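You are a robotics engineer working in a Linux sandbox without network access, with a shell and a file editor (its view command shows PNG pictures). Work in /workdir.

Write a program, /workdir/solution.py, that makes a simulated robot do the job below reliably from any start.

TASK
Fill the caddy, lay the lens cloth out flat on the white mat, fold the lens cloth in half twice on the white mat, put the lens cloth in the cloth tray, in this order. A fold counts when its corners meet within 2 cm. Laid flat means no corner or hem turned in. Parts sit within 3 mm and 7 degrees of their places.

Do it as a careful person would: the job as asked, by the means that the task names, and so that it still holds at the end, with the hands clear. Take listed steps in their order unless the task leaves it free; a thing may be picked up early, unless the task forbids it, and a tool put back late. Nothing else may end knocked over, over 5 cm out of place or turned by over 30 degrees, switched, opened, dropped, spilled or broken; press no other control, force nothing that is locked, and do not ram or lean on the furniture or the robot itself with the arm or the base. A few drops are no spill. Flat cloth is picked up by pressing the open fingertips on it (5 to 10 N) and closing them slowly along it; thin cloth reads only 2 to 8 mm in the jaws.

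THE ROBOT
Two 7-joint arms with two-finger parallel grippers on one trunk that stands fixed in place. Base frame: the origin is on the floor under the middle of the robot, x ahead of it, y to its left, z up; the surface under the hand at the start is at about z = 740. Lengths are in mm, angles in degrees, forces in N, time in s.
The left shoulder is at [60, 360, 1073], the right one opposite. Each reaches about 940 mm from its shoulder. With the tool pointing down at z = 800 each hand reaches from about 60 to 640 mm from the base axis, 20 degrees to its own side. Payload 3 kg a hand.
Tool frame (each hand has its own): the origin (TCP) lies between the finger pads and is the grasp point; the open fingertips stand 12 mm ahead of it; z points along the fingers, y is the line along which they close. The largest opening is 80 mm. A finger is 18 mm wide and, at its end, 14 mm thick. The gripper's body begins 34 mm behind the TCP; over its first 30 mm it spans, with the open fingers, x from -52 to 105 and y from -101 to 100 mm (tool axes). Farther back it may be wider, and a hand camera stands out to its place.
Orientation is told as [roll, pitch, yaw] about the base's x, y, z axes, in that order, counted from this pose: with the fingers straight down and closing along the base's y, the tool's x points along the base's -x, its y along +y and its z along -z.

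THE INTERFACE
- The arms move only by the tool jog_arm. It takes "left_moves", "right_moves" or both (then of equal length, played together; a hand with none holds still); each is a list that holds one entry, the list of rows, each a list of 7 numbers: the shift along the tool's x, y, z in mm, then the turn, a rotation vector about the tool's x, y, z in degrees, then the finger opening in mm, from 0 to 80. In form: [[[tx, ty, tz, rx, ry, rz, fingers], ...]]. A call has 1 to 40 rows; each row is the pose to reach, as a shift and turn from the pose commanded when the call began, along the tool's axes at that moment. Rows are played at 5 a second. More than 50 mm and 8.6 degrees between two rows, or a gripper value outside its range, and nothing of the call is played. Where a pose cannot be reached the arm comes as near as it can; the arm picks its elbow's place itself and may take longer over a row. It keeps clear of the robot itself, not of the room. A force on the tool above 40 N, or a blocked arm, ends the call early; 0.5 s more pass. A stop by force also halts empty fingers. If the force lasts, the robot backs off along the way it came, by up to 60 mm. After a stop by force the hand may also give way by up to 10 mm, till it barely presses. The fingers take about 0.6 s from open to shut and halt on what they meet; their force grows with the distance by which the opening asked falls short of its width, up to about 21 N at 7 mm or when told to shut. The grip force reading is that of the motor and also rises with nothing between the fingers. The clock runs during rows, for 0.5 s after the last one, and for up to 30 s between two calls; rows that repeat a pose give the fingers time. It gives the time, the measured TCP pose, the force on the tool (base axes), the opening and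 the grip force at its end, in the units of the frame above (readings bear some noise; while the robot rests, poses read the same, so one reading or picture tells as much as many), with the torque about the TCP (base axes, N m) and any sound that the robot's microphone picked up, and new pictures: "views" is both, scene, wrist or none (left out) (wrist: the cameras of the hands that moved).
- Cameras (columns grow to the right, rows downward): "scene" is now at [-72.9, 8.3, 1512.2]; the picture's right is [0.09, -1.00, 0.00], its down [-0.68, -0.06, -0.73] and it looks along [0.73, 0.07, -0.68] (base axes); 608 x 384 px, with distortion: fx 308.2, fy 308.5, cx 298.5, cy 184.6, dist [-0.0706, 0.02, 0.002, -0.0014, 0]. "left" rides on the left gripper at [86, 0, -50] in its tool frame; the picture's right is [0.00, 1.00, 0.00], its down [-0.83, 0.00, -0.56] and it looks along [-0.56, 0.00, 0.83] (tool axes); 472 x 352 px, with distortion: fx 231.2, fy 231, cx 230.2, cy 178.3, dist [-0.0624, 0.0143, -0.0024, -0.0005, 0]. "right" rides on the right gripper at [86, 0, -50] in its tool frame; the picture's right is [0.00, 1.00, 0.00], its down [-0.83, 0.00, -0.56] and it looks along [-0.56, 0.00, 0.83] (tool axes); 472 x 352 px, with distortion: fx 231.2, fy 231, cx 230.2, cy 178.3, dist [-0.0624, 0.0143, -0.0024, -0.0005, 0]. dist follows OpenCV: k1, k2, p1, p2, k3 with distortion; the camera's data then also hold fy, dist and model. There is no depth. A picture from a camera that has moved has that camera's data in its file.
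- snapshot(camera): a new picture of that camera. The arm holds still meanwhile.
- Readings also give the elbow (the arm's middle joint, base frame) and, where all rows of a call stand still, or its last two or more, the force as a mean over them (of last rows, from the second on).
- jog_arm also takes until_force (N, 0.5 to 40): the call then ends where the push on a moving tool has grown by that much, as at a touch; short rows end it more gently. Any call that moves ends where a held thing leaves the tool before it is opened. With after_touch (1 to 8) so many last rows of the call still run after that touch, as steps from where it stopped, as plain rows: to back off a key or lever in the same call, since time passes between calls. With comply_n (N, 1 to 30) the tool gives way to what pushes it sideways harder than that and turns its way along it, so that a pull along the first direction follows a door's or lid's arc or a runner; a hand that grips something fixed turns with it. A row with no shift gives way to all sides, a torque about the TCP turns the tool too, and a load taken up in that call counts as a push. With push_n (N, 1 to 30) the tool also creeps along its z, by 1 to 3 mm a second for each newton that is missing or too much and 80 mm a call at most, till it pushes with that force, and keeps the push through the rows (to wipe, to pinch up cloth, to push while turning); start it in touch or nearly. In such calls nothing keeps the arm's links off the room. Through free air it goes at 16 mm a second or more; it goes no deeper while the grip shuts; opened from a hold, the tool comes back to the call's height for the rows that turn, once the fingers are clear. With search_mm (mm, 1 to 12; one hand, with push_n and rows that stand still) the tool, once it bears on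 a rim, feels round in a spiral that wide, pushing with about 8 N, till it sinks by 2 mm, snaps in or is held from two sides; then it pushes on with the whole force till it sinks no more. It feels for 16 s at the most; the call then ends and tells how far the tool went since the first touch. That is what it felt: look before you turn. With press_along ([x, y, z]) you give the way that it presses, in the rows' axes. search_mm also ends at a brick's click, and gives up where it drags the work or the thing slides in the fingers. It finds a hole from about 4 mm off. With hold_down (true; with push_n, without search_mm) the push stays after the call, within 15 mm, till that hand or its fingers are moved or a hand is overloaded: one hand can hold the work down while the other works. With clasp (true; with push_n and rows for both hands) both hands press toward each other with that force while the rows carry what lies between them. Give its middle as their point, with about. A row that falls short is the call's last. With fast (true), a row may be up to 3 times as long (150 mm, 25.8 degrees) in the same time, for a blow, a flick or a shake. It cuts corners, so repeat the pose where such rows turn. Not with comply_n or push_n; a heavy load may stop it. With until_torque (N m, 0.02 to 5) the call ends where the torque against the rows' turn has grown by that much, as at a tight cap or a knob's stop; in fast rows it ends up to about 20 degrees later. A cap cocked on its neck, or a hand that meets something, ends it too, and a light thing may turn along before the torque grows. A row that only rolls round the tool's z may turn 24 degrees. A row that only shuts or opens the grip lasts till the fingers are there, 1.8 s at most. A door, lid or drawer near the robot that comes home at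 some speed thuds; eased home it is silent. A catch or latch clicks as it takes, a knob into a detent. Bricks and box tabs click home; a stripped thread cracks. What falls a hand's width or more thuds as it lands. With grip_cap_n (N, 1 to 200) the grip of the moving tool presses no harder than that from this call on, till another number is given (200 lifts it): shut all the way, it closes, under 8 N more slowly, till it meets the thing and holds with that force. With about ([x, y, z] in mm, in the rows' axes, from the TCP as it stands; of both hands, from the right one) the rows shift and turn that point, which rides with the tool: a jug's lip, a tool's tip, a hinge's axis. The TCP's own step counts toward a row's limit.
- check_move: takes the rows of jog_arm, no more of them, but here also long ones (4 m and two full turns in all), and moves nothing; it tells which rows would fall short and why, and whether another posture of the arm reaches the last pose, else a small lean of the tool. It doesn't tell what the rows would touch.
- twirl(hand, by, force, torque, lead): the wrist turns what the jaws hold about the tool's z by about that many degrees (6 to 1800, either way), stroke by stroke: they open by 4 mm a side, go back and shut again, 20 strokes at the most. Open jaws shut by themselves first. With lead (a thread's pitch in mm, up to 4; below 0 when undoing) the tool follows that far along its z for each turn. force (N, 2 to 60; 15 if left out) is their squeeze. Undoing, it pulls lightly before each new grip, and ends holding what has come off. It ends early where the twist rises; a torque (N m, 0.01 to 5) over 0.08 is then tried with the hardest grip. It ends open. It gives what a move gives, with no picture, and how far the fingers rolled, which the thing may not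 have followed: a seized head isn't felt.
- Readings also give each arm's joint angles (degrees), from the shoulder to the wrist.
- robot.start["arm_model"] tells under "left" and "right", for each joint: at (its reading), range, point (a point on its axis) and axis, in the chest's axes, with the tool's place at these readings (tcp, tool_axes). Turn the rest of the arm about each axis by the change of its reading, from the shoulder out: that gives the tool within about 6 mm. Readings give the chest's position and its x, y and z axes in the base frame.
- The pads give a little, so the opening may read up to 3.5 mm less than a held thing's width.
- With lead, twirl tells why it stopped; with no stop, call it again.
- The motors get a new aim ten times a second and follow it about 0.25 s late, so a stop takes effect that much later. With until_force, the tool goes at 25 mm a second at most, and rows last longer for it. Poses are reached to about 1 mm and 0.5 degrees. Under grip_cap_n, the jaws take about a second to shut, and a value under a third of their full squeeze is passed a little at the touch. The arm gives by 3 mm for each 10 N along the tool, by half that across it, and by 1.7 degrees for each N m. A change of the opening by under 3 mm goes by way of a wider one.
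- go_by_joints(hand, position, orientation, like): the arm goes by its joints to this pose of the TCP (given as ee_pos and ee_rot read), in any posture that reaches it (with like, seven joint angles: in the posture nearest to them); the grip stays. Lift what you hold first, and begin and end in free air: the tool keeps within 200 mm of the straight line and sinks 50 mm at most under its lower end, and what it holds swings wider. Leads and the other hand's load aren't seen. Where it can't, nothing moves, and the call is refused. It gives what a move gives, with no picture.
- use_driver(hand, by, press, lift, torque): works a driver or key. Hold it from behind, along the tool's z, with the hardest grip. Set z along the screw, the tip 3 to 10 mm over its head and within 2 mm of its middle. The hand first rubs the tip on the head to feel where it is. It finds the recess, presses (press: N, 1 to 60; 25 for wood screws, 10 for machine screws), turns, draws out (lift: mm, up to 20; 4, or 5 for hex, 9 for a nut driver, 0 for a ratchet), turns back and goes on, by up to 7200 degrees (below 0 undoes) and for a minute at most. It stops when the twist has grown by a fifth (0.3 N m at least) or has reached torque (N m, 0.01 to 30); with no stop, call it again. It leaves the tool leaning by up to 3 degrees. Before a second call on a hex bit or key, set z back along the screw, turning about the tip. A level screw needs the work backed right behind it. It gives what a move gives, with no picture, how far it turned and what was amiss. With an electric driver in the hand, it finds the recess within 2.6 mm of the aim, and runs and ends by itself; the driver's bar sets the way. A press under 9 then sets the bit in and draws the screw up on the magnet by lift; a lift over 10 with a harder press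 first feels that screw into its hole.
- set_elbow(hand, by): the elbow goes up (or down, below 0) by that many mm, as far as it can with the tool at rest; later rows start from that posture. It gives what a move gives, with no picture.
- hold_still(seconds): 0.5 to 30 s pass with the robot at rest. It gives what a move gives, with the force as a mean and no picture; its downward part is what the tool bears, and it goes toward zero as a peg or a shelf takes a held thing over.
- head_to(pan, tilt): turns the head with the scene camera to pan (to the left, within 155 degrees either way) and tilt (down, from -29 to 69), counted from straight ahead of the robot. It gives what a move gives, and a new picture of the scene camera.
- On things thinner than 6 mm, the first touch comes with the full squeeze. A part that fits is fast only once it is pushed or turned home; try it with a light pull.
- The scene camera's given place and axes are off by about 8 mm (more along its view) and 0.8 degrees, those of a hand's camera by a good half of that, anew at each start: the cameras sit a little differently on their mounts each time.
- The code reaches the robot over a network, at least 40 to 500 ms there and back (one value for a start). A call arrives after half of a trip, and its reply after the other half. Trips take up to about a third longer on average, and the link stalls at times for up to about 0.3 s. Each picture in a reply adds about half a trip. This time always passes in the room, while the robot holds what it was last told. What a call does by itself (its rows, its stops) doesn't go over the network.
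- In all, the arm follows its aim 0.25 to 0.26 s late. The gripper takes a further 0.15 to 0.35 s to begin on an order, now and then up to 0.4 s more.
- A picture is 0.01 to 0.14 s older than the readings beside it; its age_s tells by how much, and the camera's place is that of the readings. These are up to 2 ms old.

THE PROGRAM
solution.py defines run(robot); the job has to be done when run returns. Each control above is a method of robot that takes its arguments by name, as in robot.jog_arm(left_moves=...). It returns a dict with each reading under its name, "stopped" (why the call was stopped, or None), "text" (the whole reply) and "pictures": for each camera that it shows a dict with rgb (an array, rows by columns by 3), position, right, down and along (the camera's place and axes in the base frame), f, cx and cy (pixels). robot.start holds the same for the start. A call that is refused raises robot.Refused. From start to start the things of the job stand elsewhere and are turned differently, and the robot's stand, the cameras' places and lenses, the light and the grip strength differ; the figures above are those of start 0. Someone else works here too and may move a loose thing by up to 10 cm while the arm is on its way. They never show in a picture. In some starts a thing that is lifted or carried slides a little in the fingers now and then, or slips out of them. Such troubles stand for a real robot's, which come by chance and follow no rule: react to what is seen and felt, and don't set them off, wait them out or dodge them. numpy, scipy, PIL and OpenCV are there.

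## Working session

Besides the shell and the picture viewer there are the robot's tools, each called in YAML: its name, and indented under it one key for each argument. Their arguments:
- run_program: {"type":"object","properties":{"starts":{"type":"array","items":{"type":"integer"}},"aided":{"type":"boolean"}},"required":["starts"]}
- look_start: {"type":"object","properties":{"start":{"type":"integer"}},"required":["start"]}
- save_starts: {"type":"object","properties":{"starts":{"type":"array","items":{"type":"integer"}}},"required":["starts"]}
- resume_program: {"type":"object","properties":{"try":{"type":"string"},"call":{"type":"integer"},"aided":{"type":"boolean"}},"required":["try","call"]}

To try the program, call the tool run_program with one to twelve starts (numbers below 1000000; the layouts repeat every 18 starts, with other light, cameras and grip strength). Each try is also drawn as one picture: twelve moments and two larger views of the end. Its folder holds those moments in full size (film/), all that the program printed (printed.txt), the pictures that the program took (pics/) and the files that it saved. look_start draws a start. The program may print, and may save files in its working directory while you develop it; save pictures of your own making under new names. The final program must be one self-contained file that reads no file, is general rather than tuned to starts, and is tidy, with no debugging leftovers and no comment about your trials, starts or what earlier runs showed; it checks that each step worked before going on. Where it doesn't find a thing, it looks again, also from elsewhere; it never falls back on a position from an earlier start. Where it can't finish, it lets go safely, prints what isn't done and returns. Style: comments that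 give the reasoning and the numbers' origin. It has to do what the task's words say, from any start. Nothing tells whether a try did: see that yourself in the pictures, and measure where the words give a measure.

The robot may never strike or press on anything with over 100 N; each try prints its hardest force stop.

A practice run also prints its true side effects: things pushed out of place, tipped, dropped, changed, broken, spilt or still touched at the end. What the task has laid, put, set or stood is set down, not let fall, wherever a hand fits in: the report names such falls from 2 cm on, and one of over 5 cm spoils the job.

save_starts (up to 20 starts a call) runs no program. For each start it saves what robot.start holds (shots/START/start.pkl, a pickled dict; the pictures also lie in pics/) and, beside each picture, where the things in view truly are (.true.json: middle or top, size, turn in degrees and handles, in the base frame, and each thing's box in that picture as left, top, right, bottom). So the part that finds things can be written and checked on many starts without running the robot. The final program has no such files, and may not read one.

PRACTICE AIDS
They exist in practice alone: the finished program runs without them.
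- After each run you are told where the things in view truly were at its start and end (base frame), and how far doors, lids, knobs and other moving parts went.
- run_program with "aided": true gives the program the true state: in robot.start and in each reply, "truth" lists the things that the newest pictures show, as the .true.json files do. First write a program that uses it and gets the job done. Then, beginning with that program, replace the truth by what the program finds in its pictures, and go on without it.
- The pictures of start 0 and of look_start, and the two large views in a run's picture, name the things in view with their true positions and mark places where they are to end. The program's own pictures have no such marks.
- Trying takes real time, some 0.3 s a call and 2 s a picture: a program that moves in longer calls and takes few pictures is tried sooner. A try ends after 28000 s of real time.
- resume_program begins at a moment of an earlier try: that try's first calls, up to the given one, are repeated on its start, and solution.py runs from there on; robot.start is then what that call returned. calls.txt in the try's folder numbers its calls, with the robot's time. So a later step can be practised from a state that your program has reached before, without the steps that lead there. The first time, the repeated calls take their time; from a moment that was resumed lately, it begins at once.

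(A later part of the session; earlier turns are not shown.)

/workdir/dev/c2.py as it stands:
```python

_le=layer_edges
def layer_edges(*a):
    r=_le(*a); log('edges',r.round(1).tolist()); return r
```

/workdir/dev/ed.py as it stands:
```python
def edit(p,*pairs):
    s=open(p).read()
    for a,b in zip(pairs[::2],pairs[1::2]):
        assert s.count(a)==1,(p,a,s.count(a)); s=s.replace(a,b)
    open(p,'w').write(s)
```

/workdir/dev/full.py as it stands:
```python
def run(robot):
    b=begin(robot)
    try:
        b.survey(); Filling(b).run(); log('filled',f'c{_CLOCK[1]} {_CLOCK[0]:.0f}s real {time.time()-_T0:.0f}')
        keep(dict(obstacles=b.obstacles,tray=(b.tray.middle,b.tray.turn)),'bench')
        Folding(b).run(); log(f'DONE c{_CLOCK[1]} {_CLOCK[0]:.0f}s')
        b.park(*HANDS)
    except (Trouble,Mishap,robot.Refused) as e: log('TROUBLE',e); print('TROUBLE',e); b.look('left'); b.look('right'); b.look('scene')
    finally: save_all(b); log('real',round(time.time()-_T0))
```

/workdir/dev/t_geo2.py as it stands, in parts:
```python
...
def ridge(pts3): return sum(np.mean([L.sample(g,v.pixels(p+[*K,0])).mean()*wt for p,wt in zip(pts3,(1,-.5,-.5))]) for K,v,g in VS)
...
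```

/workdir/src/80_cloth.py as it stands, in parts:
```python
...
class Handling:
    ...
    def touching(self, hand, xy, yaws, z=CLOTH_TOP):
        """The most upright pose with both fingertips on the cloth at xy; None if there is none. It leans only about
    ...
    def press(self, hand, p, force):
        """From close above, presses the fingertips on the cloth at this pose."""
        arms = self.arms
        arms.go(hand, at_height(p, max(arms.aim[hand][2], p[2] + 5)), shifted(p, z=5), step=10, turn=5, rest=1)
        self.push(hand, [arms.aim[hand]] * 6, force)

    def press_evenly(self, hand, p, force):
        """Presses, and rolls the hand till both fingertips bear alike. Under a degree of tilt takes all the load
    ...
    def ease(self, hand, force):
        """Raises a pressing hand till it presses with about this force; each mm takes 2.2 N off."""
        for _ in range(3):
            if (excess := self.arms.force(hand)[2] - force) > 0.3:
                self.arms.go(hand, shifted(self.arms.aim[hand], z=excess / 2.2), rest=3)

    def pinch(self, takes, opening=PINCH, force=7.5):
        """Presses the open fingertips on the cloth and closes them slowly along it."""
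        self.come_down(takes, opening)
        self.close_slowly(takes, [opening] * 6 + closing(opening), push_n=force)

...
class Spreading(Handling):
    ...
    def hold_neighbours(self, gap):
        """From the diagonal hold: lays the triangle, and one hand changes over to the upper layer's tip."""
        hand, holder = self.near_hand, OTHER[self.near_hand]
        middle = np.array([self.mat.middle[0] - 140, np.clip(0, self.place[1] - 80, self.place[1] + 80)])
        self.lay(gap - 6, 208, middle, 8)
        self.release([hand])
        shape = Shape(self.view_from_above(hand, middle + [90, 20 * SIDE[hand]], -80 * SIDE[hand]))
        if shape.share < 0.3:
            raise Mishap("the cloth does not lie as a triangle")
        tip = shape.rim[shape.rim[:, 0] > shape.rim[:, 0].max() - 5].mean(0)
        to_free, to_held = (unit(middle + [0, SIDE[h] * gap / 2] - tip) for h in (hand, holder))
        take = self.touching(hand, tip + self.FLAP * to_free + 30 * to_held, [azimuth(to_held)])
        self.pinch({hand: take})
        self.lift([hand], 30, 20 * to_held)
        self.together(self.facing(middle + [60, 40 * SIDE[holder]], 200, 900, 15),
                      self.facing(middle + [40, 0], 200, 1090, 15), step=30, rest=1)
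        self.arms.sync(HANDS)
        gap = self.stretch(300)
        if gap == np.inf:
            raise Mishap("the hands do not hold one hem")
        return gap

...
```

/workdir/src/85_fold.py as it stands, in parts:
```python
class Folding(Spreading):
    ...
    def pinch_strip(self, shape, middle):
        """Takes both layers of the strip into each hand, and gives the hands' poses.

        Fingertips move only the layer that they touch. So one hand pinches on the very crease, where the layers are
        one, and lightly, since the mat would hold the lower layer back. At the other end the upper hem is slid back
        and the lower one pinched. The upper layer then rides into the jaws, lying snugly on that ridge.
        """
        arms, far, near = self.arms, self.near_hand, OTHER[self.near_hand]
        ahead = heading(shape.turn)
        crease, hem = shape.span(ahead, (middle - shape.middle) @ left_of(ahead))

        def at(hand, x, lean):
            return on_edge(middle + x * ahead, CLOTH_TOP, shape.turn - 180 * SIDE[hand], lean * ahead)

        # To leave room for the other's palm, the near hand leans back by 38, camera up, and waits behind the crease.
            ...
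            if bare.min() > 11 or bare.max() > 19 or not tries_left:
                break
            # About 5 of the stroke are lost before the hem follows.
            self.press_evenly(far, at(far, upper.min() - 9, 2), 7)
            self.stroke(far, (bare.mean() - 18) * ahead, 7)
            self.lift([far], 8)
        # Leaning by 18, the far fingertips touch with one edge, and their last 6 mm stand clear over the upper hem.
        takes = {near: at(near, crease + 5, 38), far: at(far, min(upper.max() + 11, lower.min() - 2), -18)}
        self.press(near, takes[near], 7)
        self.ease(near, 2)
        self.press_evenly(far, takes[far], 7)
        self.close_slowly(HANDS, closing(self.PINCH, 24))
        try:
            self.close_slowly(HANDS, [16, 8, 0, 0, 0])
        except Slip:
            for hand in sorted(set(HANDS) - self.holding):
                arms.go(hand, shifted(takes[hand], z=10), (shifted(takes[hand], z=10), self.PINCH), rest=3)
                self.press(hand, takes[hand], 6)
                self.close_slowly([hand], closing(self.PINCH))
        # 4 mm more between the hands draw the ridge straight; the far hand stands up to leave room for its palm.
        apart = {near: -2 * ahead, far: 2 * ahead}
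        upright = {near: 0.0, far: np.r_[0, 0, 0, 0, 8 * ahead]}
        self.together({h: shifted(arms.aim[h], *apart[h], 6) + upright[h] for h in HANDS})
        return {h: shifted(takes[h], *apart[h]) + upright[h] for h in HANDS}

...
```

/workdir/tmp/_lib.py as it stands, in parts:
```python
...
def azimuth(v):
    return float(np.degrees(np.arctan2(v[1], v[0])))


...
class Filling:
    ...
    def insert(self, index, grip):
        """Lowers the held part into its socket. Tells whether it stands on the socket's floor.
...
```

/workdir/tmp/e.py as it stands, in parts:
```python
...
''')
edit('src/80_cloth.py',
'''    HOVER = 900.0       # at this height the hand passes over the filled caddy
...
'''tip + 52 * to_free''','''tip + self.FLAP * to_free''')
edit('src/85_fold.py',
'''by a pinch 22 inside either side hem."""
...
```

```bash
cd /workdir; cp -r src old/src_0745; grep -n "FLAP\|def pinch\|opening=6" old/src_0715/80_cloth.py | head; 
python3 - <<'EOF'
import sys; sys.path.insert(0,'dev')
from ed import edit
edit('src/85_fold.py',
'''        self.press(near, takes[near], 7)
        self.ease(near, 2)
        self.press_evenly(far, takes[far], 7)
''','''        self.press_evenly(near, takes[near], 6)
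        self.press_evenly(far, takes[far], 7)
''',
'''                self.press(hand, takes[hand], 6)
''','''                self.press_evenly(hand, takes[hand], 6)
''',
'''        Fingertips move only the layer that they touch. So one hand pinches on the very crease, where the layers are
        one, and lightly, since the mat would hold the lower layer back. At the other end the upper hem is slid back
        and the lower one pinched. The upper layer then rides into the jaws, lying snugly on that ridge.
''','''        Fingertips move only the layer that they touch. So one hand pinches on the very crease, where the layers are
        one. At the other end the upper hem is slid back and the lower one pinched. The upper layer then rides into
        the jaws, lying snugly on that ridge.
''')
EOF
cat src/10_arms.py; cat src/00_head.py
```

```text
146:    def pinch(self, takes, opening=60.0, force=7.5):
230:    FLAP = 56.0                         # a hem is pinched this far in, so that 26 of it hang below the fingertips
231:    DROP = CLOTH_SIDE - FLAP - 18       # and the rest of the cloth this far below the TCP
261:                self.pinch({hand: take}, opening=64, force=5)
371:        spots = {h: corner - self.FLAP * out - 18 * SIDE[h] * across for h, corner in zip(HANDS, (left, right))}

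# ---------------------------------------------------------------------------------------------- arms
#
# A pose is [x, y, z, yaw, lean_x, lean_y]: the tool points down, is turned by yaw about the vertical, and its
# fingers then swing toward the lean vector by that vector's length. The hand camera looks toward the azimuth
# "yaw" and the fingers close across it. Yaw is never wrapped, so straight lines between poses wind the wrist
# in a known way.

HANDS = ("left", "right")
SIDE = {"left": 1.0, "right": -1.0}
OTHER = {"left": "right", "right": "left"}
SHOULDER = {h: np.array([60.0, 360.0 * SIDE[h], 1073.0]) for h in HANDS}
DOWN = np.diag([-1.0, 1.0, -1.0])
TIP = 12.0              # the fingertips stand this far ahead of the TCP
# Sections of a finger from its tip back: tool z, half its width, and how far its inner and outer faces lie outside
# the pad's plane. The tip's figures are the task's, the flare behind the pad was read from the hand cameras.
FINGER = ((12.0, 9.0, 0.0, 14.0), (-9.0, 9.0, 0.0, 16.0), (-34.0, 11.0, 6.0, 30.0))
PALM = ((-52.0, 105.0), (-101.0, 101.0), (-200.0, -34.0))      # the task's figures, taken on up to the wrist
# Within that box the hand is a flat body and, as the pictures show, a narrow bracket with the camera.
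BODY, BRACKET = ((-52.0, 52.0), *PALM[1:]), (PALM[0], (-28.0, 28.0), PALM[2])
# From the arm model: shoulder to wrist centre at full stretch, and the wrist centre's offsets from the TCP.
STRETCH, WRIST_BACK, WRIST_ASIDE = 719.0, 207.0, 88.0
# The last joint turns from -209 to 119, so yaw may differ this much from the arm's own azimuth (left arm;
# the right one is its mirror image). 20 degrees are kept in hand, since the elbow's place shifts the limit.
YAW_RANGE = (-189.0, 99.0)


def pose(xy, z, yaw=0.0, lean=(0.0, 0.0)):
    return np.array([xy[0], xy[1], z, yaw, lean[0], lean[1]], float)


def shifted(p, x=0.0, y=0.0, z=0.0):
    return p + [x, y, z, 0, 0, 0]


def at_height(p, z):
    return shifted(p, z=z - p[2])


def swing(lean):
    return Rotation.from_rotvec([lean[1], -lean[0], 0.0], degrees=True).as_matrix()


def axes(p):
    """The tool's x, y and z as columns."""
    c, s = heading(p[3])
    return swing(p[4:]) @ np.array([[c, -s, 0], [s, c, 0], [0, 0, 1]]) @ DOWN


def pose_of(position, rotation, near_yaw):
    z = rotation[:, 2]
    lean = unit(z[:2]) * np.degrees(np.arccos(np.clip(-z[2], -1, 1)))
    yaw = azimuth((swing(lean).T @ rotation @ DOWN)[:, 0])
    return np.array([*position, near_yaw + wrap(yaw - near_yaw), *lean])


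def tipped(p, pivot, toward, degrees):
    """The pose turned about a pivot, so that what stood upright leans that way."""
    turn = swing(-degrees * np.asarray(toward))
    return pose_of(pivot + turn @ (p[:3] - pivot), turn @ axes(p), p[3])


def spun(p, pivot, degrees):
    """The pose turned about the vertical through a pivot."""
    return pose(pivot + turned(p[:2] - pivot, degrees), p[2], p[3] + degrees, turned(p[4:], degrees))


def on_edge(xy, z, yaw, lean):
    """The pose that has the fingertips' low edge at this point, or their middle if they are level."""
    p = pose(xy, z, yaw, lean)
    tool = axes(p)
    return shifted(p, *-(tool @ [-FINGER[0][1] * np.sign(round(tool[2, 0], 2)), 0, TIP]))


def outward(hand, xy):
    return unit(np.asarray(xy[:2]) - SHOULDER[hand][:2])


def spare_reach(hand, p):
    """How much farther the arm could stretch at this pose; below 0 it falls short."""
    z = axes(p)[:, 2]
    to_shoulder = SHOULDER[hand] - (p[:3] - WRIST_BACK * z)
    along = to_shoulder @ z
    return STRETCH - np.hypot(along, np.linalg.norm(to_shoulder - along * z) - WRIST_ASIDE)


def yaw_room(hand, p):
    """Degrees left before the wrist's stop."""
    turn = SIDE[hand] * (p[3] - azimuth(outward(hand, p)))
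    return min(turn - YAW_RANGE[0], YAW_RANGE[1] - turn)


def within_reach(hand, p, spare=15.0, most=70.0):
    """The pose, leaned outward just as far as the reach needs."""
    q = p.copy()
    while spare_reach(hand, q) < spare and np.linalg.norm(q[4:]) < most:
        q[4:] += outward(hand, q)
    return q


def hand_gap(p, opening, points, palm=PALM):
    """The least room between the hand and these points; below 0 they would touch."""
    q = (points - p[:3]) @ axes(p)
    heights, half, inner, outer = np.array(FINGER[::-1]).T
    x, y, z = abs(q[:, 0]), abs(q[:, 1]) - opening / 2, q[:, 2]
    fingers = [x - np.interp(z, heights, half), np.interp(z, heights, inner) - y, y - np.interp(z, heights, outer),
               z - TIP]
    low, high = np.array(palm).T
    return float(min(np.max(fingers, 0).min(), np.maximum(low - q, q - high).max(1).min()))


def palm_corners(p):
    return p[:3] + np.array(list(itertools.product(*PALM))) @ axes(p).T


def palm_height(p):
    return palm_corners(p)[:, 2].min()


class Arms:
    """Moves the hands through poses and keeps the newest readings."""

    def __init__(self, robot):
        self.robot = robot
        self.reply = robot.start
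        self.aim = {h: np.zeros(6) for h in HANDS}
        self.opening = {h: float(np.clip(robot.start[h + "_gripper_width"], 0, 80)) for h in HANDS}
        self.sync(HANDS)

    def measured(self, hand):
        rotation = Rotation.from_euler("xyz", self.reply[hand + "_ee_rot"], degrees=True).as_matrix() @ DOWN
        return pose_of(self.reply[hand + "_ee_pos"], rotation, self.aim[hand][3])

    def width(self, hand):
        return self.reply[hand + "_gripper_width"]

    def force(self, hand):
        return np.array(self.reply[hand + "_force"], float)

    def torque(self, hand):
        return np.array(self.reply[hand + "_torque"], float)

    def move(self, ways, step=45.0, turn=8.0, rest=0, **options):
        """ways: for each hand a list of poses, or of (pose, opening); both lists are played in step.

        step and turn are the most that a row may shift and turn, rest the number of rows that stand still at
        the end. Tells whether the way was played to its end.
        """
        return self.play({h: r + r[-1:] * rest for h, r in self._rows(ways, step, turn).items()}, **options)

    def _rows(self, ways, step=45.0, turn=8.0):
        rows = {h: [(self.aim[h], self.opening[h])] for h in ways}
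        for leg in zip(*ways.values()):
            goals = {h: w if isinstance(w, tuple) else (w, rows[h][-1][1]) for h, w in zip(ways, leg)}
            gaps = {h: goals[h][0] - rows[h][-1][0] for h in ways}
            count = max(max(np.linalg.norm(d[:3]) / step, (abs(d[3]) + np.linalg.norm(d[4:])) / turn, 1)
                        for d in gaps.values())
            count = int(np.ceil(count - 1e-6))
            for h in ways:
                start = rows[h][-1][0]
                rows[h] += [(start + gaps[h] * (i + 1) / count, goals[h][1]) for i in range(count)]
        return {h: r[1:] for h, r in rows.items()}

    def play(self, rows, **options):
        """Plays (pose, opening) rows, in as many calls as it takes."""
        while any(rows.values()):
            moves = {h: self._relative(h, r[:40]) for h, r in rows.items()}
            count = min(len(m) for m in moves.values())
            self.reply = self.robot.jog_arm(**{h + "_moves": [m[:count]] for h, m in moves.items()}, **options)
            for h in rows:
                goal, self.opening[h] = rows[h][count - 1]
                self.aim[h] = goal.copy()
                # After a stop, a push or a pose out of reach the robot aims at where the tool has got to.
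                astray = dist(self.measured(h)[:3], goal[:3]) > 12
                if self.reply["stopped"] or "push_n" in options or astray:
                    self.aim[h] = self.measured(h)
            if self.reply["stopped"]:
                return False
            # A tool that has fallen short needs more than one row to get back on its way.
            onward = self._rows({h: r[count:count + 1] for h, r in rows.items()})
            rows = {h: onward[h] + r[count + 1:] for h, r in rows.items()}
        return True

    def _relative(self, hand, rows):
        """Rows in the tool's axes, as far as a rotation vector tells them without doubt (under a half turn)."""
        start, base, out = self.aim[hand], axes(self.aim[hand]), []
        for p, opening in rows:
            turn = Rotation.from_matrix(base.T @ axes(p)).as_rotvec(degrees=True)
            if np.linalg.norm(turn) > 165:
                break
            out.append([float(v) for v in (*(base.T @ (p[:3] - start[:3])), *turn, np.clip(opening, 0, 80))])
        return out

    def go(self, hand, *way, **options):
        return self.move({hand: list(way)}, **options)

    def trim(self, hand, goal):
        """Takes out what is left between the resting tool and the goal."""
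        for _ in range(2):
            now = self.measured(hand)
            if dist(now[:3], goal[:3]) < 0.4 and dist(now[3:], goal[3:]) < 0.4:
                break
            self.aim[hand] = now
            self.go(hand, goal, rest=2)
        self.aim[hand] = goal.copy()

    def sync(self, hands):
        """Takes the aim from the readings. After a push they agree only once the tool is in free air again."""
        for hand in hands:
            self.aim[hand] = self.measured(hand)

    def grip(self, openings, rows=3, **options):
        """Sets the fingers of one hand or of both, with the tool standing still."""
        return self.play({h: [(self.aim[h], w)] * rows for h, w in openings.items()}, **options)

    def set_posture(self, hand, slack):
        """Swings the elbow to 20 degrees outside its top place, if it has wandered off by more than slack.

        Left to itself it drifts with each turn of the hand, till a joint is at its stop or, with the hands side by
        side, the forearms touch. Both arms read alike when they stand as mirror images. An arm that has been
        stretched straight does not bend again by itself, so that one is drawn in as well.
        """
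        angles, position = self.reply[hand + "_joint angles"], np.array(self.reply[hand + "_ee_pos"], float)
        straight = angles[3] < 20
        position[:2] -= 100 * straight * outward(hand, position)
        bearing = -SIDE[hand] * azimuth(outward(hand, self.aim[hand]))
        like = [bearing - 20, 35.0, 22.0, 100.0, -20.0, 50.0, bearing + 20 + SIDE[hand] * self.aim[hand][3]]
        if straight or np.abs(np.subtract(angles, like))[[0, 2]].max() > slack:
            with contextlib.suppress(self.robot.Refused):
                self.reply = self.robot.go_by_joints(hand=hand, position=position.tolist(),
                                                     orientation=list(self.reply[hand + "_ee_rot"]),
                                                     like=[float(a) for a in like])
                self.sync([hand])

    def wait(self, seconds):
        self.reply = self.robot.hold_still(seconds=seconds)

"""Fill the lens-cleaning caddy, lay the lens cloth flat on the mat, fold it twice and put it in its tray.

Lengths are in mm, angles in degrees, forces in N, places in the base frame.
"""
import contextlib
import itertools

import cv2
import numpy as np
from scipy import ndimage
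from scipy.optimize import least_squares
from scipy.spatial.distance import cdist
from scipy.spatial.transform import Rotation


class Trouble(Exception):
    """A step that cannot be finished."""


def unit(v):
    v = np.asarray(v, float)
    return v / max(np.linalg.norm(v), 1e-9)


def heading(degrees):
    return np.array([np.cos(np.radians(degrees)), np.sin(np.radians(degrees))])


def azimuth(v):
    return float(np.degrees(np.arctan2(v[1], v[0])))


def wrap(degrees, period=360.0):
    return (degrees + period / 2) % period - period / 2


def left_of(v):
    return np.array([-v[1], v[0]])


def dist(a, b):
    return float(np.linalg.norm(np.asarray(a, float) - np.asarray(b, float)))
```

```bash
cd /workdir; python3 - <<'EOF'
import sys; sys.path.insert(0,'dev')
from ed import edit
edit('src/80_cloth.py',
'''        take = self.touching(hand, tip + self.FLAP * to_free + 30 * to_held, [azimuth(to_held)])
        self.pinch({hand: take})
''','''        # Both fingertips lie 20 inside the hems, since they would take the lower layer too where that sticks out.
        take = self.touching(hand, tip + 56 * to_free + 30 * to_held, [azimuth(to_held)])
        self.pinch({hand: take}, opening=60)
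''')
EOF
dev/mk.sh dev/cl.py dev/b2.py dev/c2.py dev/full.py
```

```text
(no output)
```

run_program:
  starts: [54,55,56,57,58,59,60,61,62,63,66,67]
  aided: true

```text
start 54: the program ran to its end; ended at 718 s after 343 calls; force stops 0; side effects: none; picture: runs/097_start54/film.png
truly, at the start (base frame, mm): air blower middle [728.0, 377.0, 794.0], turned 11.0 degrees; fluid bottle middle [697.0, 539.0, 782.0], turned 88.0 degrees; swab tube middle [704.0, 437.0, 780.0], turned -103.0 degrees; dust brush middle [677.0, 316.0, 773.0], turned 123.0 degrees; tissue pack middle [609.0, 508.0, 770.0], turned -55.0 degrees; lens cloth middle [636.0, -218.0, 760.0], its own corners [[706.0, -206.0, 741.0], [669.0, -293.0, 753.0], [651.0, -304.0, 744.0], [641.0, -154.0, 741.0]], 22% lying open; white mat top [740.0, 100.0, 742.0], turned -90.0 degrees; clean tray top [850.0, -239.0, 744.0], turned -83.0 degrees; caddy middle [810.0, 415.0, 752.0], turned -90.0 degrees
truly, at the end (base frame, mm): air blower middle [809.0, 507.0, 802.0], turned 11.0 degrees; fluid bottle middle [808.0, 453.0, 790.0], turned -107.0 degrees; swab tube middle [809.0, 407.0, 788.0], turned -88.0 degrees; dust brush middle [809.0, 363.0, 781.0], turned 123.0 degrees; tissue pack middle [809.0, 321.0, 778.0], turned 0.0 degrees; lens cloth middle [670.0, -36.0, 758.0], its own corners [[614.0, -66.0, 759.0], [684.0, -11.0, 759.0], [783.0, 54.0, 758.0], [630.0, -86.0, 762.0]], 28% lying open; white mat top [740.0, 100.0, 742.0], turned -90.0 degrees; clean tray top [851.0, -239.0, 744.0], turned -83.0 degrees; cloth tray middle [851.0, -239.0, 750.0], turned -83.0 degrees; caddy middle [809.0, 416.0, 752.0], turned -90.0 degrees
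TROUBLE dev time cap

start 55: the program ran to its end; ended at 583 s after 275 calls; force stops 0; side effects: none; picture: runs/097_start55/film.png
truly, at the start (base frame, mm): air blower middle [585.0, 291.0, 794.0], turned -29.0 degrees; fluid bottle middle [756.0, 276.0, 782.0], turned 165.0 degrees; swab tube middle [618.0, 166.0, 780.0], turned 29.0 degrees; dust brush middle [587.0, 12.0, 773.0], turned -112.0 degrees; tissue pack middle [678.0, 201.0, 770.0], turned -48.0 degrees; lens cloth middle [607.0, -513.0, 756.0], its own corners [[699.0, -506.0, 741.0], [651.0, -594.0, 741.0], [576.0, -590.0, 741.0], [525.0, -395.0, 738.0]], 33% lying open; white mat top [740.0, -200.0, 742.0], turned -90.0 degrees; clean tray top [943.0, -471.0, 744.0], turned -73.0 degrees; caddy middle [810.0, 115.0, 752.0], turned -90.0 degrees
truly, at the end (base frame, mm): air blower middle [809.0, 207.0, 802.0], turned -29.0 degrees; fluid bottle middle [808.0, 152.0, 790.0], turned -77.0 degrees; swab tube middle [807.0, 106.0, 788.0], turned 29.0 degrees; dust brush middle [807.0, 62.0, 781.0], turned -110.0 degrees; tissue pack middle [806.0, 20.0, 778.0], turned 0.0 degrees; lens cloth middle [944.0, -478.0, 752.0], its own corners [[863.0, -442.0, 745.0], [862.0, -455.0, 745.0], [854.0, -439.0, 745.0], [864.0, -441.0, 747.0]], 26% lying open; white mat top [740.0, -200.0, 742.0], turned -90.0 degrees; clean tray top [942.0, -471.0, 744.0], turned -74.0 degrees

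start 56: the program ran to its end; ended at 771 s after 337 calls; force stops 0; side effects: none; picture: runs/097_start56/film.png
truly, at the start (base frame, mm): air blower middle [714.0, 406.0, 794.0], turned 121.0 degrees; fluid bottle middle [716.0, 522.0, 782.0], turned -25.0 degrees; swab tube middle [568.0, 359.0, 780.0], turned -107.0 degrees; dust brush middle [699.0, 295.0, 773.0], turned 11.0 degrees; tissue pack middle [689.0, 217.0, 772.0], turned 107.0 degrees; lens cloth middle [609.0, -196.0, 764.0], its own corners [[689.0, -186.0, 741.0], [662.0, -259.0, 741.0], [588.0, -286.0, 749.0], [614.0, -101.0, 741.0]], 22% lying open; white mat top [740.0, 100.0, 742.0], turned -90.0 degrees; clean tray top [918.0, -220.0, 744.0], turned -67.0 degrees
truly, at the end (base frame, mm): air blower middle [809.0, 507.0, 802.0], turned 121.0 degrees; fluid bottle middle [810.0, 453.0, 790.0], turned 34.0 degrees; swab tube middle [809.0, 407.0, 788.0], turned -107.0 degrees; dust brush middle [808.0, 363.0, 781.0], turned 27.0 degrees; tissue pack middle [808.0, 321.0, 778.0], turned 180.0 degrees; lens cloth middle [731.0, 36.0, 762.0], its own corners [[812.0, 79.0, 743.0], [700.0, -3.0, 746.0], [758.0, 106.0, 743.0], [649.0, 105.0, 763.0]], 25% lying open; white mat top [740.0, 100.0, 742.0], turned -90.0 degrees; clean tray top [918.0, -220.0, 744.0], turned -67.0 degrees; caddy middle [809.0, 415.0, 752.0], turned -90.0 degrees; cloth tray middle [918.0, -220.0, 750.0], turned -67.0 degrees; leaflet middle [1105.0, 174.0, 873.0], turned -88.0 degrees
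TROUBLE dev time cap

start 57: the program ran to its end; ended at 573 s after 270 calls; force stops 0; side effects: none; picture: runs/097_start57/film.png
truly, at the start (base frame, mm): air blower middle [641.0, 382.0, 795.0], turned -2.0 degrees; fluid bottle middle [738.0, 602.0, 782.0], turned -110.0 degrees; swab tube middle [682.0, 479.0, 780.0], turned 5.0 degrees; dust brush middle [744.0, 401.0, 773.0], turned -40.0 degrees; tissue pack middle [574.0, 432.0, 770.0], turned 60.0 degrees; lens cloth middle [578.0, -101.0, 754.0], its own corners [[684.0, -131.0, 741.0], [614.0, -177.0, 740.0], [546.0, -177.0, 741.0], [555.0, -40.0, 761.0]], 33% lying open; white mat top [740.0, 200.0, 742.0], turned -90.0 degrees; clean tray top [893.0, -94.0, 744.0], turned -97.0 degrees
truly, at the end (base frame, mm): air blower middle [810.0, 607.0, 802.0], turned -3.0 degrees; fluid bottle middle [810.0, 554.0, 790.0], turned -6.0 degrees; swab tube middle [809.0, 506.0, 788.0], turned 5.0 degrees; dust brush middle [809.0, 463.0, 781.0], turned -42.0 degrees; tissue pack middle [809.0, 421.0, 778.0], turned 0.0 degrees; lens cloth middle [886.0, -108.0, 749.0], its own corners [[818.0, -44.0, 747.0], [829.0, -40.0, 745.0], [817.0, -52.0, 748.0], [816.0, -52.0, 747.0]], 25% lying open; white mat top [740.0, 200.0, 742.0], turned -90.0 degrees; clean tray top [892.0, -93.0, 744.0], turned -97.0 degrees

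start 58: the program ran to its end; ended at 654 s after 297 calls; force stops 0; side effects: none; picture: runs/097_start58/film.png
truly, at the start (base frame, mm): air blower middle [726.0, 606.0, 794.0], turned 10.0 degrees; fluid bottle middle [673.0, 489.0, 782.0], turned 8.0 degrees; swab tube middle [738.0, 482.0, 780.0], turned -142.0 degrees; dust brush middle [682.0, 441.0, 773.0], turned -136.0 degrees; tissue pack middle [636.0, 619.0, 770.0], turned -57.0 degrees; lens cloth middle [563.0, -119.0, 739.0], its own corners [[664.0, -95.0, 741.0], [641.0, -195.0, 741.0], [516.0, -175.0, 660.0], [532.0, -23.0, 674.0]], 26% lying open; white mat top [740.0, 200.0, 742.0], turned -90.0 degrees; clean tray top [899.0, -131.0, 744.0], turned -110.0 degrees; caddy middle [810.0, 515.0, 752.0], turned -90.0 degrees
truly, at the end (base frame, mm): air blower middle [809.0, 607.0, 802.0], turned 9.0 degrees; fluid bottle middle [809.0, 552.0, 790.0], turned 68.0 degrees; swab tube middle [809.0, 505.0, 788.0], turned -142.0 degrees; dust brush middle [808.0, 462.0, 781.0], turned -136.0 degrees; tissue pack middle [808.0, 420.0, 778.0], turned 0.0 degrees; lens cloth middle [898.0, -139.0, 750.0], its own corners [[853.0, -52.0, 745.0], [869.0, -53.0, 745.0], [861.0, -67.0, 748.0], [847.0, -64.0, 748.0]], 26% lying open; white mat top [740.0, 200.0, 742.0], turned -90.0 degrees; clean tray top [898.0, -132.0, 744.0], turned -110.0 degrees

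start 59: the program ran to its end; ended at 755 s after 335 calls; force stops 0; side effects: none; picture: runs/097_start59/film.png
truly, at the start (base frame, mm): air blower middle [642.0, 668.0, 794.0], turned 35.0 degrees; fluid bottle middle [718.0, 495.0, 782.0], turned -126.0 degrees; swab tube middle [817.0, 311.0, 782.0], turned 170.0 degrees; dust brush middle [635.0, 468.0, 773.0], turned 99.0 degrees; tissue pack middle [720.0, 579.0, 770.0], turned 85.0 degrees; lens cloth middle [632.0, -142.0, 761.0], its own corners [[696.0, -126.0, 741.0], [677.0, -214.0, 749.0], [604.0, -226.0, 750.0], [635.0, -77.0, 741.0]], 21% lying open; white mat top [740.0, 200.0, 742.0], turned -90.0 degrees; clean tray top [903.0, -111.0, 744.0], turned -86.0 degrees; cloth tray middle [903.0, -111.0, 750.0], turned -86.0 degrees
truly, at the end (base frame, mm): air blower middle [810.0, 607.0, 802.0], turned 35.0 degrees; fluid bottle middle [810.0, 552.0, 790.0], turned -141.0 degrees; swab tube middle [810.0, 505.0, 788.0], turned 170.0 degrees; dust brush middle [810.0, 462.0, 781.0], turned 99.0 degrees; tissue pack middle [810.0, 419.0, 778.0], turned 180.0 degrees; lens cloth middle [905.0, -114.0, 753.0], its own corners [[824.0, -59.0, 745.0], [836.0, -66.0, 753.0], [831.0, -74.0, 745.0], [829.0, -78.0, 745.0]], 25% lying open; white mat top [740.0, 200.0, 742.0], turned -90.0 degrees; clean tray top [903.0, -110.0, 744.0], turned -87.0 degrees

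start 60: the program ran to its end; ended at 803 s after 335 calls; force stops 0; side effects: none; picture: runs/097_start60/film.png
truly, at the start (base frame, mm): air blower middle [689.0, 542.0, 794.0], turned -101.0 degrees; fluid bottle middle [663.0, 451.0, 782.0], turned 97.0 degrees; swab tube middle [717.0, 263.0, 782.0], turned 116.0 degrees; dust brush middle [761.0, 340.0, 775.0], turned 160.0 degrees; tissue pack middle [575.0, 649.0, 770.0], turned -100.0 degrees; lens cloth middle [599.0, -106.0, 760.0], its own corners [[663.0, -75.0, 741.0], [662.0, -163.0, 752.0], [612.0, -182.0, 741.0], [598.0, -16.0, 741.0]], 21% lying open; white mat top [740.0, 200.0, 742.0], turned -90.0 degrees; clean tray top [896.0, -119.0, 744.0], turned -105.0 degrees; caddy middle [810.0, 515.0, 752.0], turned -90.0 degrees
truly, at the end (base frame, mm): air blower middle [809.0, 607.0, 802.0], turned -101.0 degrees; fluid bottle middle [809.0, 552.0, 790.0], turned 112.0 degrees; swab tube middle [809.0, 506.0, 788.0], turned 115.0 degrees; dust brush middle [809.0, 463.0, 781.0], turned 161.0 degrees; tissue pack middle [808.0, 420.0, 778.0], turned 180.0 degrees; lens cloth middle [899.0, -134.0, 754.0], its own corners [[839.0, -49.0, 746.0], [834.0, -86.0, 745.0], [834.0, -90.0, 745.0], [841.0, -66.0, 746.0]], 24% lying open; white mat top [740.0, 200.0, 742.0], turned -90.0 degrees; clean tray top [895.0, -117.0, 744.0], turned -105.0 degrees; cloth tray middle [895.0, -117.0, 750.0], turned -105.0 degrees
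TROUBLE dev time cap

start 61: the program ran to its end; ended at 666 s after 311 calls; force stops 0; side effects: none; picture: runs/097_start61/film.png
truly, at the start (base frame, mm): air blower middle [581.0, 415.0, 794.0], turned -4.0 degrees; fluid bottle middle [667.0, 441.0, 782.0], turned 36.0 degrees; swab tube middle [772.0, 247.0, 782.0], turned 84.0 degrees; dust brush middle [671.0, 552.0, 773.0], turned -68.0 degrees; tissue pack middle [634.0, 610.0, 770.0], turned -86.0 degrees; lens cloth middle [599.0, -154.0, 755.0], its own corners [[704.0, -166.0, 741.0], [636.0, -226.0, 741.0], [554.0, -212.0, 741.0], [534.0, -21.0, 741.0]], 37% lying open; white mat top [740.0, 200.0, 742.0], turned -90.0 degrees; clean tray top [863.0, -103.0, 744.0], turned -81.0 degrees; cloth tray middle [863.0, -103.0, 750.0], turned -81.0 degrees
truly, at the end (base frame, mm): air blower middle [810.0, 606.0, 802.0], turned -4.0 degrees; fluid bottle middle [810.0, 551.0, 790.0], turned 36.0 degrees; swab tube middle [809.0, 505.0, 788.0], turned 84.0 degrees; dust brush middle [810.0, 462.0, 781.0], turned -83.0 degrees; tissue pack middle [809.0, 420.0, 778.0], turned 0.0 degrees; lens cloth middle [620.0, 94.0, 750.0], its own corners [[719.0, 96.0, 750.0], [567.0, -94.0, 743.0], [747.0, 113.0, 743.0], [590.0, 268.0, 743.0]], 48% lying open; white mat top [740.0, 200.0, 742.0], turned -90.0 degrees; clean tray top [863.0, -103.0, 744.0], turned -81.0 degrees; cloth tray middle [863.0, -103.0, 750.0], turned -81.0 degrees; caddy middle [809.0, 514.0, 752.0], turned -90.0 degrees; leaflet middle [1044.0, 262.0, 873.0], turned -87.0 degrees
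TROUBLE dev time cap

start 62: the program ran to its end; ended at 696 s after 303 calls; force stops 0; side effects: none; picture: runs/097_start62/film.png
truly, at the start (base frame, mm): air blower middle [601.0, 465.0, 794.0], turned 105.0 degrees; fluid bottle middle [686.0, 206.0, 784.0], turned 173.0 degrees; swab tube middle [743.0, 206.0, 782.0], turned -7.0 degrees; dust brush middle [746.0, 309.0, 773.0], turned -22.0 degrees; tissue pack middle [614.0, 349.0, 770.0], turned -118.0 degrees; lens cloth middle [613.0, -206.0, 763.0], its own corners [[687.0, -214.0, 741.0], [629.0, -279.0, 741.0], [556.0, -291.0, 764.0], [655.0, -108.0, 741.0]], 24% lying open; white mat top [740.0, 100.0, 742.0], turned -90.0 degrees; clean tray top [931.0, -208.0, 744.0], turned -86.0 degrees; caddy middle [810.0, 415.0, 752.0], turned -90.0 degrees
truly, at the end (base frame, mm): air blower middle [809.0, 506.0, 802.0], turned 104.0 degrees; fluid bottle middle [809.0, 452.0, 790.0], turned -142.0 degrees; swab tube middle [809.0, 405.0, 788.0], turned -7.0 degrees; dust brush middle [808.0, 362.0, 781.0], turned -22.0 degrees; tissue pack middle [808.0, 319.0, 778.0], turned 180.0 degrees; lens cloth middle [767.0, 81.0, 743.0], its own corners [[903.0, 221.0, 744.0], [638.0, 207.0, 757.0], [639.0, -50.0, 753.0], [894.0, -55.0, 743.0]], 97% lying open; white mat top [740.0, 100.0, 742.0], turned -90.0 degrees; clean tray top [931.0, -208.0, 744.0], turned -86.0 degrees; leaflet middle [1045.0, 179.0, 873.0], turned -72.0 degrees; caddy middle [808.0, 414.0, 752.0], turned -90.0 degrees; cloth tray middle [931.0, -208.0, 750.0], turned -86.0 degrees
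TROUBLE dev time cap

start 63: the program ran to its end; ended at 682 s after 332 calls; force stops 0; side effects: none; picture: runs/097_start63/film.png
truly, at the start (base frame, mm): air blower middle [686.0, 701.0, 794.0], turned -22.0 degrees; fluid bottle middle [611.0, 430.0, 782.0], turned -49.0 degrees; swab tube middle [623.0, 284.0, 782.0], turned 68.0 degrees; dust brush middle [719.0, 583.0, 773.0], turned -35.0 degrees; tissue pack middle [660.0, 514.0, 770.0], turned 3.0 degrees; lens cloth middle [603.0, -108.0, 763.0], its own corners [[679.0, -91.0, 741.0], [643.0, -170.0, 741.0], [564.0, -191.0, 792.0], [600.0, 3.0, 741.0]], 21% lying open; white mat top [740.0, 200.0, 742.0], turned -90.0 degrees; clean tray top [885.0, -116.0, 744.0], turned -92.0 degrees
truly, at the end (base frame, mm): air blower middle [810.0, 608.0, 802.0], turned -23.0 degrees; fluid bottle middle [809.0, 554.0, 790.0], turned 11.0 degrees; swab tube middle [809.0, 506.0, 788.0], turned 68.0 degrees; dust brush middle [809.0, 464.0, 781.0], turned 25.0 degrees; tissue pack middle [808.0, 421.0, 778.0], turned 0.0 degrees; lens cloth middle [691.0, 212.0, 756.0], its own corners [[771.0, 145.0, 743.0], [690.0, 175.0, 743.0], [639.0, 123.0, 767.0], [678.0, 231.0, 752.0]], 26% lying open; white mat top [740.0, 200.0, 742.0], turned -90.0 degrees; caddy middle [809.0, 515.0, 752.0], turned -90.0 degrees; cloth tray middle [885.0, -116.0, 750.0], turned -92.0 degrees; leaflet middle [1099.0, 302.0, 873.0], turned -95.0 degrees
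TROUBLE dev time cap

start 66: the program ran to its end; ended at 753 s after 318 calls; force stops 0; side effects: none; picture: runs/097_start66/film.png
truly, at the start (base frame, mm): air blower middle [698.0, 240.0, 796.0], turned 89.0 degrees; fluid bottle middle [718.0, 556.0, 782.0], turned 122.0 degrees; swab tube middle [598.0, 321.0, 780.0], turned -161.0 degrees; dust brush middle [661.0, 500.0, 773.0], turned 132.0 degrees; tissue pack middle [638.0, 395.0, 770.0], turned 136.0 degrees; lens cloth middle [592.0, -195.0, 758.0], its own corners [[662.0, -225.0, 741.0], [593.0, -281.0, 752.0], [543.0, -256.0, 741.0], [636.0, -142.0, 741.0]], 22% lying open; white mat top [740.0, 100.0, 742.0], turned -90.0 degrees; clean tray top [893.0, -227.0, 744.0], turned -73.0 degrees; caddy middle [810.0, 415.0, 752.0], turned -90.0 degrees
truly, at the end (base frame, mm): air blower middle [809.0, 507.0, 802.0], turned 89.0 degrees; fluid bottle middle [809.0, 452.0, 790.0], turned -118.0 degrees; swab tube middle [809.0, 406.0, 788.0], turned -161.0 degrees; dust brush middle [810.0, 363.0, 781.0], turned 132.0 degrees; tissue pack middle [808.0, 320.0, 778.0], turned -180.0 degrees; lens cloth middle [657.0, 82.0, 744.0], its own corners [[721.0, -55.0, 743.0], [710.0, -52.0, 747.0], [719.0, 212.0, 746.0], [727.0, 220.0, 744.0]], 52% lying open; white mat top [740.0, 100.0, 742.0], turned -90.0 degrees; caddy middle [809.0, 415.0, 752.0], turned -90.0 degrees; leaflet middle [1088.0, 248.0, 873.0], turned -89.0 degrees; cloth tray middle [893.0, -227.0, 750.0], turned -73.0 degrees
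TROUBLE dev time cap

start 67: the program ran to its end; ended at 627 s after 293 calls; force stops 0; side effects: none; picture: runs/097_start67/film.png
truly, at the start (base frame, mm): air blower middle [583.0, 677.0, 794.0], turned -127.0 degrees; fluid bottle middle [741.0, 503.0, 782.0], turned -174.0 degrees; swab tube middle [674.0, 491.0, 780.0], turned -142.0 degrees; dust brush middle [605.0, 539.0, 773.0], turned -141.0 degrees; tissue pack middle [674.0, 548.0, 770.0], turned -6.0 degrees; lens cloth middle [558.0, -72.0, 748.0], its own corners [[652.0, -91.0, 741.0], [598.0, -146.0, 740.0], [528.0, -136.0, 692.0], [517.0, 63.0, 727.0]], 30% lying open; white mat top [740.0, 250.0, 742.0], turned -90.0 degrees; clean tray top [836.0, -68.0, 744.0], turned -88.0 degrees; cloth tray middle [836.0, -68.0, 750.0], turned -88.0 degrees
truly, at the end (base frame, mm): air blower middle [809.0, 658.0, 802.0], turned -128.0 degrees; fluid bottle middle [810.0, 604.0, 790.0], turned 35.0 degrees; swab tube middle [809.0, 557.0, 788.0], turned -143.0 degrees; dust brush middle [809.0, 514.0, 781.0], turned -140.0 degrees; tissue pack middle [809.0, 471.0, 778.0], turned 0.0 degrees; lens cloth middle [840.0, -72.0, 749.0], its own corners [[770.0, -11.0, 745.0], [767.0, -17.0, 746.0], [770.0, -16.0, 747.0], [774.0, -11.0, 745.0]], 25% lying open; white mat top [740.0, 250.0, 742.0], turned -90.0 degrees; clean tray top [838.0, -68.0, 744.0], turned -88.0 degrees
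```

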